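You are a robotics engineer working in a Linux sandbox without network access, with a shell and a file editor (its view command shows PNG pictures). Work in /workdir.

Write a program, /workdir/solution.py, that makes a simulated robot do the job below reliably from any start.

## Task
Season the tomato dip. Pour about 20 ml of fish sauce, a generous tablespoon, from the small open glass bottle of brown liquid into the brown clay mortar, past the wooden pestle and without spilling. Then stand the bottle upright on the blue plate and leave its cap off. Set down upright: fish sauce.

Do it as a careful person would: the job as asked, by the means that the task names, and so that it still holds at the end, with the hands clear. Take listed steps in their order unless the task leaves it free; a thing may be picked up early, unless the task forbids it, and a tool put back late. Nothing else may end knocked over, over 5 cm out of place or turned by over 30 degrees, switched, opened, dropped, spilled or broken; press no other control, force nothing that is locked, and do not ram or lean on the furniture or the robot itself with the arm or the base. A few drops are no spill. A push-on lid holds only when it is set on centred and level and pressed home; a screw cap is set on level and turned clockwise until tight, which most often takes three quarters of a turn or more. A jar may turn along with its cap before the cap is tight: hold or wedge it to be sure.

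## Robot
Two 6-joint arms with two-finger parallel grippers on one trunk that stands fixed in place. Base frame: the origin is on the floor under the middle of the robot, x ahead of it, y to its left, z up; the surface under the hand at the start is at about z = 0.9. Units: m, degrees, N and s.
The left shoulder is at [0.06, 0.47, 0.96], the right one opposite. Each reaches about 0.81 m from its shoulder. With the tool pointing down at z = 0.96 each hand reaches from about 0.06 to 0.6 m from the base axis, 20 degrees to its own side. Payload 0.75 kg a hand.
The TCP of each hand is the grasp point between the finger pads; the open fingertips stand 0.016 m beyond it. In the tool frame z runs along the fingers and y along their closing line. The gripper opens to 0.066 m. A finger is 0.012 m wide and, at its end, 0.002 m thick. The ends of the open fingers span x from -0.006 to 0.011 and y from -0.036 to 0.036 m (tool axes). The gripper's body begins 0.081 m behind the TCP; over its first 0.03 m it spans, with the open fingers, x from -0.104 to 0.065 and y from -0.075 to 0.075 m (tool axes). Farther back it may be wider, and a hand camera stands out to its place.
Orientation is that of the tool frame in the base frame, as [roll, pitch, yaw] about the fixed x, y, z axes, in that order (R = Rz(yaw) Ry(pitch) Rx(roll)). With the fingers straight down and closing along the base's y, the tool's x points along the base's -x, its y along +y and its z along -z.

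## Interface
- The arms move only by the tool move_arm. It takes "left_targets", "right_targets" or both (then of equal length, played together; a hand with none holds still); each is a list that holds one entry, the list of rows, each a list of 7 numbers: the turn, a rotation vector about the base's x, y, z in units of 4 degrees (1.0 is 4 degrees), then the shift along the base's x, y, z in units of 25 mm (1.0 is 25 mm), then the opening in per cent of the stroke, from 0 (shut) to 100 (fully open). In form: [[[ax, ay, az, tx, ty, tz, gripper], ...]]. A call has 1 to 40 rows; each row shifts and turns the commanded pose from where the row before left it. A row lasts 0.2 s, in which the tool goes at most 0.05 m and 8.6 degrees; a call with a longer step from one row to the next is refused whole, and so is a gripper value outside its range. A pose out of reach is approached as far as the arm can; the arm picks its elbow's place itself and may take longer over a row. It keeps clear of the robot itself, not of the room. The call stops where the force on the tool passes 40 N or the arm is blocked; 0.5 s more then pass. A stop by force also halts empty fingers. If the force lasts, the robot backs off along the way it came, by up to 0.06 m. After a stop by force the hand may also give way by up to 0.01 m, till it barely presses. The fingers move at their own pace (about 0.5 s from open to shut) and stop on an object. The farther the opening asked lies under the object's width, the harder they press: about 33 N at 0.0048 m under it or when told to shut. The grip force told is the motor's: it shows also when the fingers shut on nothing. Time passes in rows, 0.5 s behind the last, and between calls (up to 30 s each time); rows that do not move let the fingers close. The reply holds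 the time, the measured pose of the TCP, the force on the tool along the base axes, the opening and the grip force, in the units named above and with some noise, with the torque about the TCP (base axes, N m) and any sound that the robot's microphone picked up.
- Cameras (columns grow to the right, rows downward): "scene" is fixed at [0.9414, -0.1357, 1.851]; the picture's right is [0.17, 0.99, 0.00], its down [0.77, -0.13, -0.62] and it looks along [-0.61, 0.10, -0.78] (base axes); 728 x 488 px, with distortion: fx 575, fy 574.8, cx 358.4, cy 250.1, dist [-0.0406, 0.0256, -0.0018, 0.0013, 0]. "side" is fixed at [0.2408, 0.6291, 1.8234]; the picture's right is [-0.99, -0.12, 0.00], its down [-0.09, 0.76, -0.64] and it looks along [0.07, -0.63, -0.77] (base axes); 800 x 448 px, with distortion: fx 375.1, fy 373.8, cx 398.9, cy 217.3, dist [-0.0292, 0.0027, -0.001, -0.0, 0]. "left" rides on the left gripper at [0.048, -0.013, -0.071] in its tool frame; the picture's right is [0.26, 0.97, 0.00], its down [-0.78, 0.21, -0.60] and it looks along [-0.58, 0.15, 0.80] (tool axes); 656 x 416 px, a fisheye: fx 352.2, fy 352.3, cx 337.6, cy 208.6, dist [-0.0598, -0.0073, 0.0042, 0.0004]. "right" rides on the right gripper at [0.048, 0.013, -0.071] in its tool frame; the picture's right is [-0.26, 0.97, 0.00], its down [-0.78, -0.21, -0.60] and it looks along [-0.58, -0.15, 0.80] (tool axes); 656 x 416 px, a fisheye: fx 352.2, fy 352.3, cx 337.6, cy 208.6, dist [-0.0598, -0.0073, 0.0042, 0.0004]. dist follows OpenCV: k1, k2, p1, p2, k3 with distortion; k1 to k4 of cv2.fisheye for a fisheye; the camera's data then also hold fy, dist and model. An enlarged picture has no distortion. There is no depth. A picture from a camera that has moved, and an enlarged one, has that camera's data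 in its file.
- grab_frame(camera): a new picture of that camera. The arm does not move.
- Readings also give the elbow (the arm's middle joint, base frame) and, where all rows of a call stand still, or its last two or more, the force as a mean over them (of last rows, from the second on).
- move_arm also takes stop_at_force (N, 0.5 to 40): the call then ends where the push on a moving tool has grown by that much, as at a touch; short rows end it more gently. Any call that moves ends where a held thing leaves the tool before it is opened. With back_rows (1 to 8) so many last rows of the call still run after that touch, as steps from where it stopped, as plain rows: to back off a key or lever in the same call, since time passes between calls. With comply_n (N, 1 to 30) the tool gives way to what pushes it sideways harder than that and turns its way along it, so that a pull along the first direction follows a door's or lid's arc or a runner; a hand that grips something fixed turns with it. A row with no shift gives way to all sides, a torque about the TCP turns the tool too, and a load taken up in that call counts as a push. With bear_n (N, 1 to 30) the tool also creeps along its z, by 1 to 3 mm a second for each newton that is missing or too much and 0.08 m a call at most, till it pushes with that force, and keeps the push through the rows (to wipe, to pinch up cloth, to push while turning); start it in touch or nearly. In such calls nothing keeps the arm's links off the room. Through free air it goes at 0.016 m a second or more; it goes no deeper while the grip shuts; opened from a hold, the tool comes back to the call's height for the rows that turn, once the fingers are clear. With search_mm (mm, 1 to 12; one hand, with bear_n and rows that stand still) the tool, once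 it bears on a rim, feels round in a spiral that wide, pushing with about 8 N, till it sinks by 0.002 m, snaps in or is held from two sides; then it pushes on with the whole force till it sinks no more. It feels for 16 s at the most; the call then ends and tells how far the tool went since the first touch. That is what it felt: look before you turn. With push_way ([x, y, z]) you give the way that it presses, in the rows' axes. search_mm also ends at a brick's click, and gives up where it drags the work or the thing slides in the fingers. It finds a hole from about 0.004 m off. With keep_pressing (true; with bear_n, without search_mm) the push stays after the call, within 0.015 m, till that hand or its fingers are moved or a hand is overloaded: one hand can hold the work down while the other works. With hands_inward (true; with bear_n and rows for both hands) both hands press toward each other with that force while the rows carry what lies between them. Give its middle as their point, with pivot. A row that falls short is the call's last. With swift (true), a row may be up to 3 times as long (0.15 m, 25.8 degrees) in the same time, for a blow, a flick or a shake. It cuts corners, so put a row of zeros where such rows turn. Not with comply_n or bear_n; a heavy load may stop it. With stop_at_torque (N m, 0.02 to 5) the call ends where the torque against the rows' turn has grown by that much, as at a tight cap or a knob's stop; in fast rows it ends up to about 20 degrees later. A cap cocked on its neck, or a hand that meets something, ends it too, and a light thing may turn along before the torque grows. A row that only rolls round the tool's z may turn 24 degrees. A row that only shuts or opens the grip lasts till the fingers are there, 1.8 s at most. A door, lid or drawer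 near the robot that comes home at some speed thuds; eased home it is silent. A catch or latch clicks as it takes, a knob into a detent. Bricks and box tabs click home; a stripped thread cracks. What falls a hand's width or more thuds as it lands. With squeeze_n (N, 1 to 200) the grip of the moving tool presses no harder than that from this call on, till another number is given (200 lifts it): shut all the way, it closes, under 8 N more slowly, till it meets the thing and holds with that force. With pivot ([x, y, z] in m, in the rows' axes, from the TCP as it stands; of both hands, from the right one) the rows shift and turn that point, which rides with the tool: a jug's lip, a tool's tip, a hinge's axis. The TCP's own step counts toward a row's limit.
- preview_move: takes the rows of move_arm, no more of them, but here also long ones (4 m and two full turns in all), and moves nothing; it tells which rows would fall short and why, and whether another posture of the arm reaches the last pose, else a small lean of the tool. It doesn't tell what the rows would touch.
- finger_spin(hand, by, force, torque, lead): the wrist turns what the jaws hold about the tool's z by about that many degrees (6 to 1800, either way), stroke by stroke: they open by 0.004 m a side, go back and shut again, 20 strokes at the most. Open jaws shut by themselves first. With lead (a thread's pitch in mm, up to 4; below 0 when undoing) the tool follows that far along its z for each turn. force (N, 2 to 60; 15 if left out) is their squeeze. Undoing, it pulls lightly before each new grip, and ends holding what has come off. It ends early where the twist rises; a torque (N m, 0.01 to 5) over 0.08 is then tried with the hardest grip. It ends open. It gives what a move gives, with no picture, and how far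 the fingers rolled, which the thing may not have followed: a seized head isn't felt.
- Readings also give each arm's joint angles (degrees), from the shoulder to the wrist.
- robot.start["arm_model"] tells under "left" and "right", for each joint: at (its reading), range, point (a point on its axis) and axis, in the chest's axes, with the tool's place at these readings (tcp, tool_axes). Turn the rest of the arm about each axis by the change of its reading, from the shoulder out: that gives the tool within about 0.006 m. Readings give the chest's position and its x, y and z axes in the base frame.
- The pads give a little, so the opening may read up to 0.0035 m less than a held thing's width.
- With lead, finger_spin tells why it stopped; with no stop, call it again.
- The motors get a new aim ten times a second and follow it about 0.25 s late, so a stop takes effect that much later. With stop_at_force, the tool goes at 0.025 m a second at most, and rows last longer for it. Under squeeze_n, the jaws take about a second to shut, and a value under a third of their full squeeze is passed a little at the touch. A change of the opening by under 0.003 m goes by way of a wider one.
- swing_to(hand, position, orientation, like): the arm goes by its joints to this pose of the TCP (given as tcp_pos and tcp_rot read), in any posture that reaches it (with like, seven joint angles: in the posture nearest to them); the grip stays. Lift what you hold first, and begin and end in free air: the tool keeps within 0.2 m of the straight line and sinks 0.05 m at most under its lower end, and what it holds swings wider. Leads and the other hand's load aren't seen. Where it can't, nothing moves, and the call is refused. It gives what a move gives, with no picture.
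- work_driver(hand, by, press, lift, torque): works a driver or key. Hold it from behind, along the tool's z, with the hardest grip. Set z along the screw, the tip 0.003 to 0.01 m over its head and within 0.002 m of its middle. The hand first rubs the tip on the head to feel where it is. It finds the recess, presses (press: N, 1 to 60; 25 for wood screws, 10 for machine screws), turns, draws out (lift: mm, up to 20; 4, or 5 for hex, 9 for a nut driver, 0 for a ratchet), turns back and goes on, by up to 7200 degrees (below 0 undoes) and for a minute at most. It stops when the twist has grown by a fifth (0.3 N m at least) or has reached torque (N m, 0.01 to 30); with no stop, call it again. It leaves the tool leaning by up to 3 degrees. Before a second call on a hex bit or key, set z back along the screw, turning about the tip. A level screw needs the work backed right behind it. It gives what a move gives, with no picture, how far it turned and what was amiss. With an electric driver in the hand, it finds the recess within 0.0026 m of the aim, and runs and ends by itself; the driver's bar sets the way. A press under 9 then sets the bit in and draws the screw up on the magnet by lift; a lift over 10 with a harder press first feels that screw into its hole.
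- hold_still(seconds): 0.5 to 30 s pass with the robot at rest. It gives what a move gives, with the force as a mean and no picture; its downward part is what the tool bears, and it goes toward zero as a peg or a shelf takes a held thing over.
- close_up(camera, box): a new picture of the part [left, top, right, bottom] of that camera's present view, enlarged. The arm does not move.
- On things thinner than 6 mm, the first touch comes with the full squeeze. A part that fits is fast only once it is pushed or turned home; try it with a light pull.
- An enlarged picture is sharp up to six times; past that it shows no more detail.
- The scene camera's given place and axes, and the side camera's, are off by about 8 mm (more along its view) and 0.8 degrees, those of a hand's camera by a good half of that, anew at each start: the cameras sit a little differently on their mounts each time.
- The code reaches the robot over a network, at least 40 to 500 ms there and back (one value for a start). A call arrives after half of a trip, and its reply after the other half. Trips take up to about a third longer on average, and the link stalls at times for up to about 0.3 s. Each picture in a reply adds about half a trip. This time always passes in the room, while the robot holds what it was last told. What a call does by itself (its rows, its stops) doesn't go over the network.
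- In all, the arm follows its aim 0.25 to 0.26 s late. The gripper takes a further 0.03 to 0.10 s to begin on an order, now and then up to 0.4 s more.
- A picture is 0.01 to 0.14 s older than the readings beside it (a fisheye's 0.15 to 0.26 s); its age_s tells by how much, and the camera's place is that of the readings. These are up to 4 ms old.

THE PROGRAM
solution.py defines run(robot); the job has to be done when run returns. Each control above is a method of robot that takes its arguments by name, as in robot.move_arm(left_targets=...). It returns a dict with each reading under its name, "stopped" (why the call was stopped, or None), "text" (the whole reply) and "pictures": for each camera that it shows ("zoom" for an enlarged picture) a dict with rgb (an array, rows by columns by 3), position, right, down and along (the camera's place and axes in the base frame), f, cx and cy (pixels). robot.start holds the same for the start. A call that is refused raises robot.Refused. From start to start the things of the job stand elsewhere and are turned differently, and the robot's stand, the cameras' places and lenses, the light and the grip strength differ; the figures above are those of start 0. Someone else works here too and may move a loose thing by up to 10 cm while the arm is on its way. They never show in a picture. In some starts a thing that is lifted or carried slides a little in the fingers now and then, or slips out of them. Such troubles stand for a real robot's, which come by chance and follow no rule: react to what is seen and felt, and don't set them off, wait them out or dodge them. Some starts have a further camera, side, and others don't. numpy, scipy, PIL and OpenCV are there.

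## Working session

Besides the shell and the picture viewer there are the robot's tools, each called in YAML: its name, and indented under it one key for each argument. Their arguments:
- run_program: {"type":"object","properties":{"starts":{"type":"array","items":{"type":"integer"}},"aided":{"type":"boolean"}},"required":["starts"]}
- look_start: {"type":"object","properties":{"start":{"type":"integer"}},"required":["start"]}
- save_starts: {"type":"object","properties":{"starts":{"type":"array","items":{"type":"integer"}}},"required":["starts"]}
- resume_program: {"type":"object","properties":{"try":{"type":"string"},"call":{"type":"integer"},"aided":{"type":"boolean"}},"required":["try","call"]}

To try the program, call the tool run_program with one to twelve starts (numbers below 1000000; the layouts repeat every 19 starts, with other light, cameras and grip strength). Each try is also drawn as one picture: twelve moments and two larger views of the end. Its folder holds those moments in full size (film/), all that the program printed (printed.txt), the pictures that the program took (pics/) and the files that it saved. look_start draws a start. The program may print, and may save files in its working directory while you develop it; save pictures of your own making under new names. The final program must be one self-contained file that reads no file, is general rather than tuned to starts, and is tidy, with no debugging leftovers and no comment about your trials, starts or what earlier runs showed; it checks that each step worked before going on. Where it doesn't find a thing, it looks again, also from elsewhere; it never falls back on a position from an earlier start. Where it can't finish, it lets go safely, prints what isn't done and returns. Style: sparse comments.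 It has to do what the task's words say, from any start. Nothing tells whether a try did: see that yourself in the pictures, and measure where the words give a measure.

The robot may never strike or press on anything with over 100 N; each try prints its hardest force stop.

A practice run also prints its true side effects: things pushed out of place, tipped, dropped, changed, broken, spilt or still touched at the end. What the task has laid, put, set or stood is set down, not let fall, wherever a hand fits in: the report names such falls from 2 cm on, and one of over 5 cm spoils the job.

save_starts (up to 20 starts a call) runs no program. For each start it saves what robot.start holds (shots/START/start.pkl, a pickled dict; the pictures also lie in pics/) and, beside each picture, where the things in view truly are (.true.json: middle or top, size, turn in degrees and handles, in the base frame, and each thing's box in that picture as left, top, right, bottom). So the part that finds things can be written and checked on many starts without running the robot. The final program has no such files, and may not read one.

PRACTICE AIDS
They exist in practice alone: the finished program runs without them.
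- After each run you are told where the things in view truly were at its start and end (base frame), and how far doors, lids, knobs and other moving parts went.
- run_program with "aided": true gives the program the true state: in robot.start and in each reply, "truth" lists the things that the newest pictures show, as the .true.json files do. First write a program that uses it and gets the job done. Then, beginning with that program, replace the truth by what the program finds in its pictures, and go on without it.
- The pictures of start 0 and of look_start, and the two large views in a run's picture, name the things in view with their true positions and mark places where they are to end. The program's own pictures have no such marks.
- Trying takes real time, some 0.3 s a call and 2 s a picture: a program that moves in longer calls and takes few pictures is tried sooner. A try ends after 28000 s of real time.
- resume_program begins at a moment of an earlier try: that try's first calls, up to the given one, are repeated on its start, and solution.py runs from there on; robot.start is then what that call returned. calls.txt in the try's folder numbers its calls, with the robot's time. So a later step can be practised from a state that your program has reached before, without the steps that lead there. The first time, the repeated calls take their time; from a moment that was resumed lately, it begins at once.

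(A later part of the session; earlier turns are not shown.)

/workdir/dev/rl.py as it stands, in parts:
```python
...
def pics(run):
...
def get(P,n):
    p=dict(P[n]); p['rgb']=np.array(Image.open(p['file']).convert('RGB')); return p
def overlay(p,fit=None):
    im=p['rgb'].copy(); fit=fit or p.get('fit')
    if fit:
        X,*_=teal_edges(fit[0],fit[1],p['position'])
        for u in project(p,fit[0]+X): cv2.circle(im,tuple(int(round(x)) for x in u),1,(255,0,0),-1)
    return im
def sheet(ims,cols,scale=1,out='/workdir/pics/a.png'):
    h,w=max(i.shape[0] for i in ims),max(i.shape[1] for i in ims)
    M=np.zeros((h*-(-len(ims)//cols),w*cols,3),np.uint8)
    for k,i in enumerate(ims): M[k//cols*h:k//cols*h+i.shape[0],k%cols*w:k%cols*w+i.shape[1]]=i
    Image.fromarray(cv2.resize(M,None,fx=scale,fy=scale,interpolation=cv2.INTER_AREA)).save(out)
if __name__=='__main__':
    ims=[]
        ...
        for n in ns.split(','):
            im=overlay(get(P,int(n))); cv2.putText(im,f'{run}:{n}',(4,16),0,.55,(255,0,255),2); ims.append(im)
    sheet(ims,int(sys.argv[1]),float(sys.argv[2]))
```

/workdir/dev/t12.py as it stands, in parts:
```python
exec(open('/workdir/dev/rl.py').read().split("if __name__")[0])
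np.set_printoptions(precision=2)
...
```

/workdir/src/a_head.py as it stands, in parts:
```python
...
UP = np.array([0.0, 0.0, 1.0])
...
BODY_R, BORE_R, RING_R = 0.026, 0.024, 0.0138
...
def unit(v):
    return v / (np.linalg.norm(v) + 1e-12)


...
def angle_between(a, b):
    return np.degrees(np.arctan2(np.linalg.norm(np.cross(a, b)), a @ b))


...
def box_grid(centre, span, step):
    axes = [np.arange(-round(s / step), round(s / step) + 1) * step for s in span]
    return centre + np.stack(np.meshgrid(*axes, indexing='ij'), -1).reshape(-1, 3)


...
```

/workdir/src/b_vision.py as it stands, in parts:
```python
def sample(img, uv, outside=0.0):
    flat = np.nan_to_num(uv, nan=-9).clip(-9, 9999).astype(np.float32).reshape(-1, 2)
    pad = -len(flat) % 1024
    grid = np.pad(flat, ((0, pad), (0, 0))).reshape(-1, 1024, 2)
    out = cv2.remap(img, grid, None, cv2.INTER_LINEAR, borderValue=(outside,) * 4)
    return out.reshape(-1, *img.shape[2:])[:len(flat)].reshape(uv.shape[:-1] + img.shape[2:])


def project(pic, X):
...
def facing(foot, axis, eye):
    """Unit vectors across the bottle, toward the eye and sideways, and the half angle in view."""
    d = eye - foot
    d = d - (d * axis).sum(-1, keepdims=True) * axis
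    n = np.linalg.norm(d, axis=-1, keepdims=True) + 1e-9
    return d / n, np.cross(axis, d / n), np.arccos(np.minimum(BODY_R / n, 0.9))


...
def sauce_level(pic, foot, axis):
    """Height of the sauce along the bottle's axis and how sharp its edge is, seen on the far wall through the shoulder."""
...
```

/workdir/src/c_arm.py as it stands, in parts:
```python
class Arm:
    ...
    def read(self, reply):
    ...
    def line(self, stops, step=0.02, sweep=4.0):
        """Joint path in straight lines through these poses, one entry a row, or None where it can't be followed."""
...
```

```bash
cd /workdir && grep "stream () -> [0-9]\{3\}\|stream () -> 12" runs/010_start44/trace.txt runs/010_start48/trace.txt | cut -c1-100; grep -B3 "stream () -> 664" runs/010_start44/trace.txt | cut -c1-100; cat > dev/t14.py <<'EOF'
exec(open('/workdir/dev/rl.py').read().split("if __name__")[0])
ims=[]
for a in sys.argv[2:]:
  run,ns=a.split(':'); P=pics(run)
  for n in map(int,ns.split(',')):
    A,B=get(P,n-1),get(P,n)
    a_,b_=(cv2.GaussianBlur(p['rgb'].astype(np.float32),(0,0),1.5) for p in(A,B))
    g=[cv2.cvtColor(p['rgb'],cv2.COLOR_RGB2GRAY).astype(np.float32) for p in(A,B)]
    print(run,n,np.round(cv2.phaseCorrelate(*g)[0],2),[P[k]['age_s'] for k in(n-1,n)])
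    im=B['rgb'].copy(); cv2.putText(im,f'{run}:{n}',(4,24),0,.9,(255,0,255),2)
    ims+=[im,np.clip(128+4*(a_-b_),0,255).astype(np.uint8)]
sheet(ims,6,float(sys.argv[1]))
EOF
N=$(grep "stream () -> 664" runs/010_start44/trace.txt | sed 's/\[ *\([0-9]*\).*/\1/'); M=$(grep "stream () -> 299" runs/010_start39/trace.txt | sed 's/\[ *\([0-9]*\).*/\1/'); K=$(grep "stream () -> 46" runs/010_start44/trace.txt | sed 's/\[ *\([0-9]*\).*/\1/');L=$(grep "stream () -> 12" runs/010_start48/trace.txt | sed 's/\[ *\([0-9]*\).*/\1/'); python3 dev/t14.py .42 10_start51:276,177 10_start44:$N,$K 10_start39:$M 10_start48:$L
```

```text
runs/010_start44/trace.txt:[323 330.9] stream () -> 664.1890 tilt 84.17 TRUE [0.434, 0.069, 1.135] t
[320 325.8] locate  -> None mortar [ 0.475  -0.035   0.8967] TRUE [0.47, -0.05, 0.981] tilt 0 z [0.9
[320 325.8] has_moved ( mortar) -> False 
[321 330.9] roll  -> None tilt 84.17 rows 20
[323 330.9] stream () -> 664.1890 tilt 84.17 TRUE [0.434, 0.069, 1.135] tilt 84 z [1.095, 1.175]
10_start51 276 [0.32 0.56] [0.233, 0.241]
10_start51 177 [0.53 0.52] [0.238, 0.249]
10_start44 323 [0.47 0.44] [0.212, 0.192]Traceback (most recent call last):
  File "/workdir/dev/t14.py", line 5, in <module>
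    for n in map(int,ns.split(',')):
             ~~~^^^^^^^^^^^^^^^^^^^
ValueError: invalid literal for int() with base 10: ''
```

View /workdir/pics/a.png

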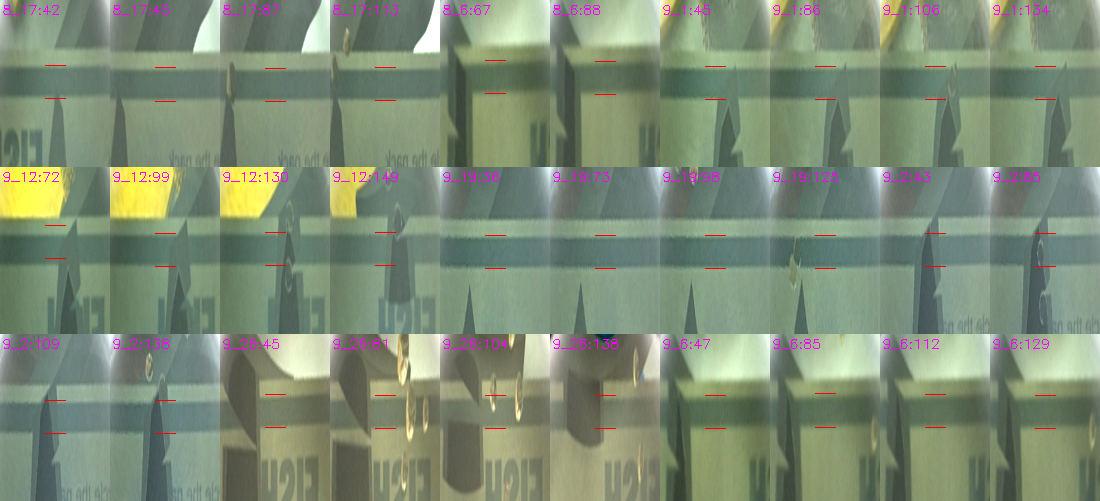

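```bash
cd /workdir && f(){ grep "stream () -> $2" runs/010_start$1/trace.txt | head -1 | sed 's/\[ *\([0-9]*\).*/\1/'; }; python3 dev/t14.py .42 10_start51:276,177 10_start44:323,$(f 44 4[56]) 10_start39:$(f 39 29) 10_start48:$(f 48 1[12])
```

```text
10_start51 276 [0.32 0.56] [0.233, 0.241]
10_start51 177 [0.53 0.52] [0.238, 0.249]
10_start44 323 [0.47 0.44] [0.212, 0.192]
10_start44 173 [0.45 0.51] [0.203, 0.206]
10_start39 143 [0.5  0.51] [0.186, 0.183]
10_start48 58 [0.81 0.71] [0.207, 0.196]
```

View /workdir/pics/a.png

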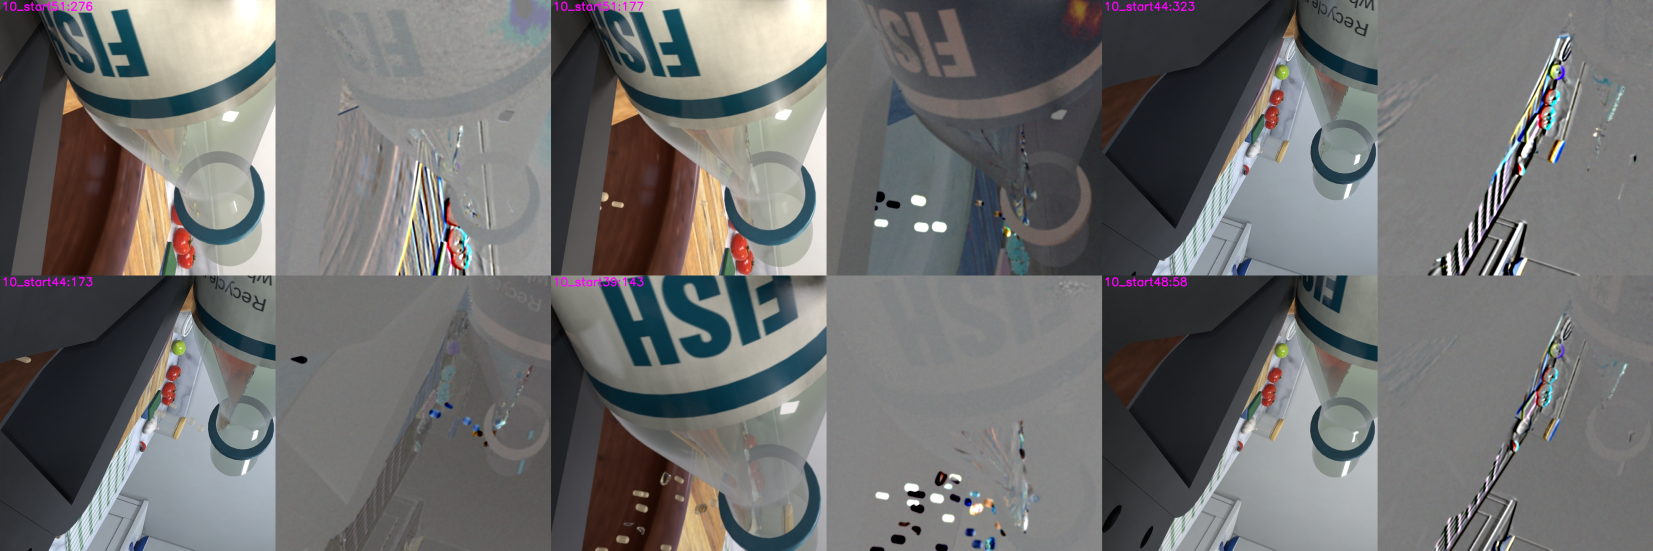

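```bash
cd /workdir && cat > dev/t15.py <<'EOF'
exec(open('/workdir/dev/rl.py').read().split("if __name__")[0])
ims=[]
for d in sorted(glob.glob('/workdir/runs/0[01][09]_*')):
    run=d.split('/')[-1]; P=pics(run); s=run; seen=set()
    for n,p in P.items():
        if 'fit' in p and p['camera'] in('scene','side') and n<20 and p['camera'] not in seen:
            seen.add(p['camera'])
            p=get(P,n); foot,axis,q=p['fit']; l,sh=sauce_level(p,foot,axis)
            s+=f" | {p['camera']} {l*1e3:.1f} sh {sh:.2f} el {90-angle_between(p['position']-foot-.065*axis,axis):.0f} px/mm {p['f']/np.linalg.norm(p['position']-foot)/1e3:.1f}"
            u,v,_=facing(foot,axis,p['position'])
            an=np.radians(np.linspace(-50,50,110))[:,None]; out=BORE_R*(-np.cos(an)*u+np.sin(an)*v)
            zs=np.arange(0.1,0.04,-0.0002)
            im=sample(p['rgb'],project(p,foot+out+zs[:,None,None]*axis)).astype(np.float32)
            im=np.clip((im-im.mean())*2.5+128,0,255).astype(np.uint8); y=int((.1-l)/.0002); cv2.line(im,(45,y),(65,y),(0,0,255),1)
            cv2.putText(im,f"{run[9:]}{p['camera']}",(2,14),0,.45,(255,0,255),1); ims.append(im)
    print(s)
sheet(ims,12,1)
EOF
python3 dev/t15.py; grep -h -m1 "read_level" runs/010*/trace.txt | cut -c1-60
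```

```text
009_start1 | scene 70.5 sh 0.54 el 57 px/mm 2.0 | side 69.5 sh 0.47 el 43 px/mm 1.3
009_start12 | scene 70.3 sh 0.63 el 47 px/mm 2.0 | side 67.8 sh 0.50 el 42 px/mm 1.3
009_start19 | scene 67.5 sh 0.67 el 38 px/mm 2.0
009_start2 | scene 68.1 sh 0.66 el 36 px/mm 2.0 | side 68.8 sh 0.42 el 44 px/mm 1.3
009_start26 | scene 70.7 sh 0.64 el 57 px/mm 2.0 | side 70.3 sh 0.37 el 53 px/mm 1.3
009_start6 | scene 69.7 sh 0.72 el 48 px/mm 2.0 | side 69.8 sh 0.38 el 33 px/mm 1.3
010_start39 | scene 67.7 sh 0.48 el 43 px/mm 2.0
010_start42 | scene 70.7 sh 0.49 el 44 px/mm 2.0
010_start44 | scene 70.4 sh 0.75 el 55 px/mm 2.0 | side 68.3 sh 0.58 el 46 px/mm 1.3
010_start47 | scene 70.9 sh 0.49 el 42 px/mm 2.0 | side 71.3 sh 0.59 el 56 px/mm 1.8
010_start48 | scene 68.9 sh 0.43 el 43 px/mm 2.0
010_start51 | scene 70.3 sh 0.43 el 56 px/mm 2.0 | side 70.5 sh 0.34 el 36 px/mm 1.3
[ 46  55.7] read_level () -> 0.0693 [0.5833 0.1667 1.    ] T
[ 41  58.1] read_level () -> 0.0700 [0.2778 0.1944 1.    ] T
[ 98  91.4] read_level () -> 0.0700 [0.1111 0.2778 0.9286] T
[ 51  55.4] read_level () -> 0.0703 [0.5    0.4167 1.    ] T
[ 46  51.3] read_level () -> 0.0704 [0.1389 0.2222 0.9286] T
[ 52  64.8] read_level () -> 0.0690 [0.5833 0.5556 1.    ] T
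```

View /workdir/pics/a.png

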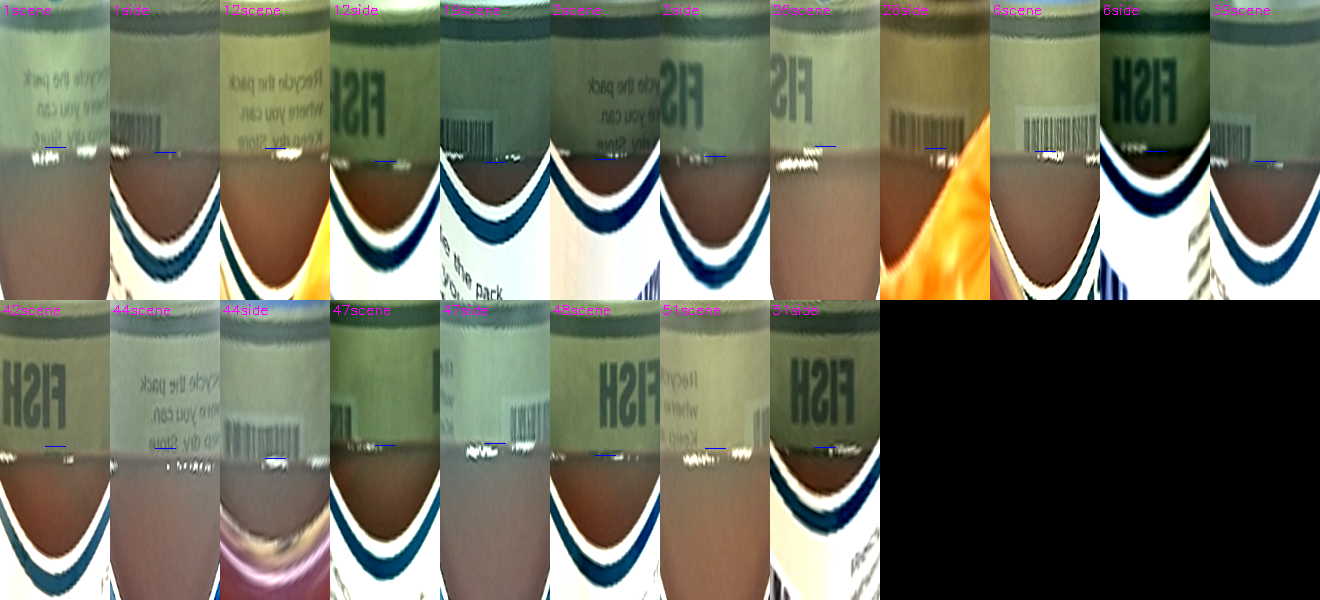

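```bash
cd /workdir && grep "read_level\|sauce_level\|measure_hold\|swing" runs/010_start48/trace.txt | cut -c1-170; python3 dev/rl.py 4 0.6 10_start48:46,122,166,169
```

```text
[  7   7.3] swing (left [-63.824   -2.9861 107.5731  85.0815  42.4045 -96.4244]) -> None q [-63.5999  -3.0111 107.4327  84.1234  42.6427 -95.5997]
[ 33  35.6] measure_hold () -> True h 0.0807 out -0.0029 lean 0.4 w 0.0478
[ 41  44.1] measure_hold () -> True h 0.0816 out -0.0038 lean 0.8 w 0.0478
[ 44  51.3] swing (right [ 58.71    30.0033  20.9951   1.5173  54.7784 164.0312]) -> None q [ 58.6044  30.3396  21.609    1.3529  55.4573 163.7531]
[ 46  51.3] sauce_level  -> (0.0704 0.8139) 
[ 46  51.3] read_level () -> 0.0704 [0.1389 0.2222 0.9286] TRUE [0.444, 0.179, 1.134] tilt 2 z [1.046, 1.222]
[ 79  90.3] measure_hold () -> True h 0.0839 out -0.0089 lean 1.8 w 0.0469
[ 84  95.1] sauce_level  -> (0.0650 0.7897) 
[ 84  95.1] read_level () -> 0.0650 [0.1111 0.1389 0.8929] TRUE [0.452, 0.174, 1.13] tilt 2 z [1.042, 1.218]
[117 134.8] measure_hold () -> True h 0.0892 out -0.0126 lean 5.0 w 0.0461
[122 139.8] sauce_level  -> (0.0638 0.7535) 
[122 139.8] read_level () -> 0.0638 [0.0556 0.1111 0.9286] TRUE [0.461, 0.165, 1.121] tilt 2 z [1.033, 1.209]
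[161 183.3] measure_hold () -> True h 0.0890 out -0.0156 lean 11.4 w 0.0451
[166 188.6] sauce_level  -> (0.0611 0.5619) 
[166 188.6] read_level () -> None [0.     0.     0.7143] TRUE [0.473, 0.158, 1.11] tilt 1 z [1.023, 1.197]
[167 190.9] swing (right [ 53.3428  24.4746  35.1357   8.831   46.5967 157.3465]) -> None q [ 53.5324  26.8316  34.8824   8.475   47.2575 157.4356]
[169 190.9] sauce_level  -> (0.0601 0.6159) 
[169 190.9] read_level () -> None [0.1111 0.     0.9286] TRUE [0.473, 0.157, 1.11] tilt 1 z [1.023, 1.197]
[211 237.3] measure_hold () -> False h 0.0897 out -0.0196 lean 16.4 w 0.0445
[212 237.3] measure_hold () -> False h 0.0896 out -0.0194 lean 16.5 w 0.0445
[215 241.6] swing (right [ -0.0353  -8.0188  79.5557  -0.1067 108.8628  -0.1698]) -> None q [  0.1458  -6.921   79.6607  -0.0984 108.3609   0.3147]
[221 250.2] measure_hold () -> False h 0.0898 out -0.0201 lean 21.5 w 0.0434
[233 272.8] swing (left [ -0.1664  -8.1708  79.5609  -0.0005 108.7099  -0.2665]) -> None q [ -0.4182  -6.81    80.2754   0.2981 108.437   -0.4237]
[240 279.4] swing (left [-64.7985  -5.5062 110.3574  87.4212  43.3112 -99.3887]) -> None q [-64.7961  -5.3475 110.2187  87.0322  43.986  -99.1935]
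[263 304.7] measure_hold () -> True h 0.0800 out -0.0037 lean 0.6 w 0.0477
[270 312.1] measure_hold () -> True h 0.0805 out -0.0042 lean 0.4 w 0.0478
[275 321.5] swing (right [ 57.9972  30.1193  21.3737   2.3712  54.3029 163.3285]) -> None q [ 57.9515  30.3573  22.1553   2.2425  55.068  163.1857]
[277 321.5] sauce_level  -> (0.0600 0.8181) 
[277 321.5] read_level () -> 0.0600 [0.1389 0.25   0.8929] TRUE [0.449, 0.177, 1.131] tilt 1 z [1.044, 1.218]
[279 325.7] swing (right [ -0.0353  -8.0188  79.5557  -0.1067 108.8628  -0.1698]) -> None q [  0.3191  -6.8922  79.5357  -0.2024 108.4578   0.355 ]
[282 330.7] measure_hold () -> True h 0.0823 out -0.0078 lean 2.4 w 0.0469
[302 362.7] swing (left [ -0.1664  -8.1708  79.5609  -0.0005 108.7099  -0.2665]) -> None q [ -0.4154  -6.8413  80.3848   0.2936 108.4594  -0.5221]
```

View /workdir/pics/a.png

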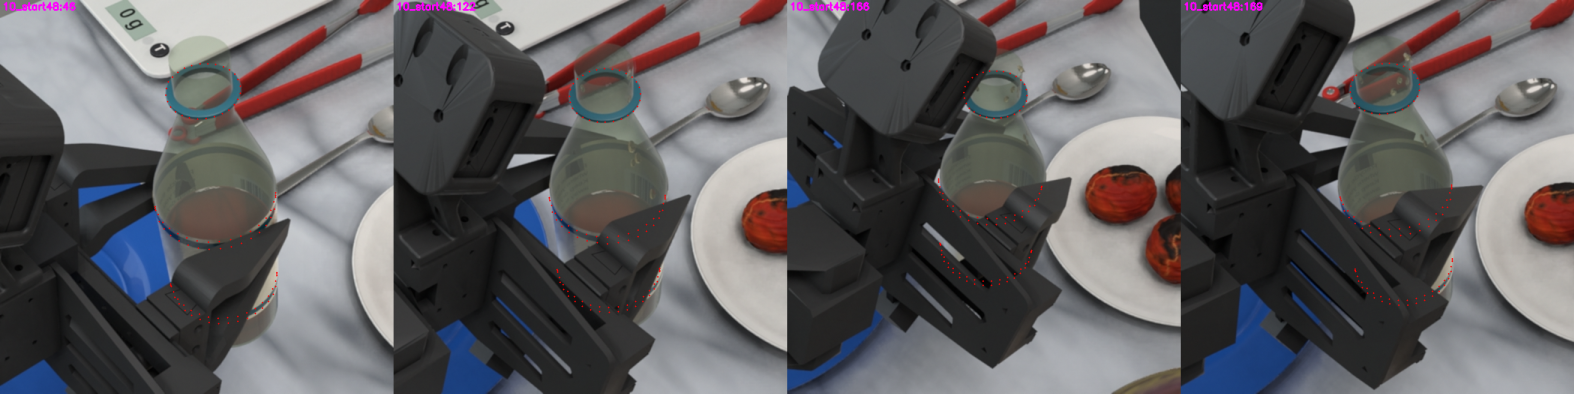

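```bash
cd /workdir && cat > dev/t16.py <<'EOF'
exec(open('/workdir/dev/rl.py').read().split("if __name__")[0])
import re
rows=[]
for d in sorted(glob.glob('/workdir/runs/0[01][09]_*')):
    run=d.split('/')[-1]; P=pics(run)
    for l in open(d+'/trace.txt'):
        m=re.match(r'\[ *(\d+) +([\d.]+)\] (?:flows|stream) \(\) -> ([\d.]+)',l)
        if not m or float(m[3])<2.5: continue
        n=int(m[1]); first,second=get(P,n-1),get(P,n)
        h,w=second['rgb'].shape[:2]; dist=0.05*second['f']/(w/2)
        c=second['position']+dist*unit(second['along']+(w/2-second['cx'])/second['f']*second['right']+(h/2-second['cy'])/second['f']*second['down']); lip=c+.02*UP
        a, b = (cv2.GaussianBlur(pic['rgb'].astype(np.float32), (0, 0), 1.5) for pic in (first, second))
        gain = np.median((a / (b + 1))[::4, ::4].reshape(-1, 3), 0)
        a, b = (np.minimum(img, 235 * np.minimum(gain, 1)) for img in (a, b * gain))
        near = np.ones((5, 5), np.uint8)
        change = np.maximum.reduce([a - cv2.dilate(b, near), cv2.erode(b, near) - a,b - cv2.dilate(a, near), cv2.erode(a, near) - b]).max(2)>12
        def zone(c,s):
            fall = project(second, box_grid(c, s, 0.014)).astype(np.int32)
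            return cv2.fillConvexPoly(np.zeros(change.shape, np.uint8), cv2.convexHull(fall), 1) > 0
        z=zone(lip - 0.036 * UP, (0.014, 0.014, 0.028)); k=(second['f']/dist/1000)**2
        ga,gb=(cv2.cvtColor(np.clip(x,0,255).astype(np.uint8),cv2.COLOR_RGB2GRAY) for x in(a,b))
        pts=cv2.goodFeaturesToTrack(ga,200,0.01,12); q,st,_=cv2.calcOpticalFlowPyrLK(ga,gb,pts,None,winSize=(31,31)); mv=np.linalg.norm((q-pts)[:,0],axis=1)
        rows.append((float(m[3]),f"{run[1:]}:{n} logged {float(m[3]):.0f} in {change[z].sum()/k:.0f} out {change[~z].sum()/k:.0f} flow50/75 {np.percentile(mv,50):.1f} {np.percentile(mv,75):.1f}"))
for r in sorted(rows): print(r[1])
EOF
python3 dev/t16.py
```

```text
09_start12:86 logged 3 in 2 out 2 flow50/75 0.3 0.5
09_start2:77 logged 3 in 0 out 2 flow50/75 0.2 0.3
09_start12:139 logged 6 in 5 out 5 flow50/75 1.6 1.9
09_start12:92 logged 6 in 1 out 7 flow50/75 1.6 2.2
09_start2:99 logged 8 in 0 out 7 flow50/75 0.6 0.8
10_start48:58 logged 12 in 7 out 21 flow50/75 2.1 2.7
10_start48:76 logged 19 in 44 out 3 flow50/75 0.2 0.2
10_start44:408 logged 20 in 24 out 3 flow50/75 0.2 0.3
10_start44:374 logged 24 in 70 out 64 flow50/75 2.6 3.2
09_start6:78 logged 24 in 32 out 13 flow50/75 0.2 0.3
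09_start26:73 logged 30 in 5 out 10 flow50/75 0.2 0.4
10_start48:114 logged 34 in 25 out 8 flow50/75 0.1 0.2
10_start44:271 logged 35 in 44 out 8 flow50/75 0.2 0.4
09_start6:122 logged 36 in 9 out 9 flow50/75 0.2 0.2
10_start48:208 logged 40 in 11 out 30 flow50/75 0.2 0.5
10_start44:211 logged 41 in 41 out 2 flow50/75 0.1 0.2
10_start44:243 logged 43 in 48 out 14 flow50/75 0.1 0.1
10_start44:173 logged 46 in 19 out 21 flow50/75 0.2 0.4
09_start1:79 logged 49 in 26 out 11 flow50/75 0.2 0.4
10_start51:225 logged 54 in 14 out 32 flow50/75 0.2 0.4
09_start19:88 logged 61 in 39 out 8 flow50/75 0.2 0.5
10_start48:158 logged 62 in 69 out 24 flow50/75 0.3 0.6
10_start39:73 logged 65 in 0 out 48 flow50/75 0.3 0.5
10_start51:145 logged 75 in 15 out 58 flow50/75 0.2 0.4
10_start44:305 logged 86 in 39 out 21 flow50/75 0.2 0.3
10_start51:314 logged 92 in 37 out 34 flow50/75 0.2 0.7
09_start26:97 logged 94 in 18 out 31 flow50/75 0.2 0.4
10_start42:99 logged 94 in 36 out 36 flow50/75 0.3 0.7
09_start2:131 logged 94 in 2 out 70 flow50/75 0.2 0.5
10_start51:258 logged 97 in 29 out 54 flow50/75 0.2 0.6
10_start42:122 logged 99 in 38 out 41 flow50/75 0.4 0.8
10_start51:119 logged 112 in 47 out 44 flow50/75 0.2 0.6
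10_start39:112 logged 116 in 12 out 85 flow50/75 0.3 0.9
10_start51:177 logged 123 in 23 out 77 flow50/75 0.2 0.6
09_start6:104 logged 130 in 31 out 25 flow50/75 0.2 0.3
09_start1:99 logged 131 in 81 out 18 flow50/75 0.2 0.6
10_start51:204 logged 132 in 51 out 60 flow50/75 0.3 0.6
10_start42:70 logged 149 in 35 out 78 flow50/75 0.4 0.8
09_start12:120 logged 154 in 97 out 18 flow50/75 0.7 1.0
09_start26:129 logged 168 in 18 out 101 flow50/75 0.2 0.6
10_start47:86 logged 186 in 87 out 67 flow50/75 0.3 0.6
09_start19:66 logged 193 in 109 out 35 flow50/75 0.2 0.6
10_start51:276 logged 241 in 67 out 155 flow50/75 2.6 3.7
10_start47:115 logged 252 in 151 out 51 flow50/75 0.3 1.0
09_start1:124 logged 275 in 30 out 177 flow50/75 0.2 0.7
10_start39:143 logged 299 in 24 out 214 flow50/75 0.6 3.8
09_start19:118 logged 333 in 18 out 279 flow50/75 0.4 1.9
10_start44:323 logged 664 in 400 out 278 flow50/75 5.4 7.9
```

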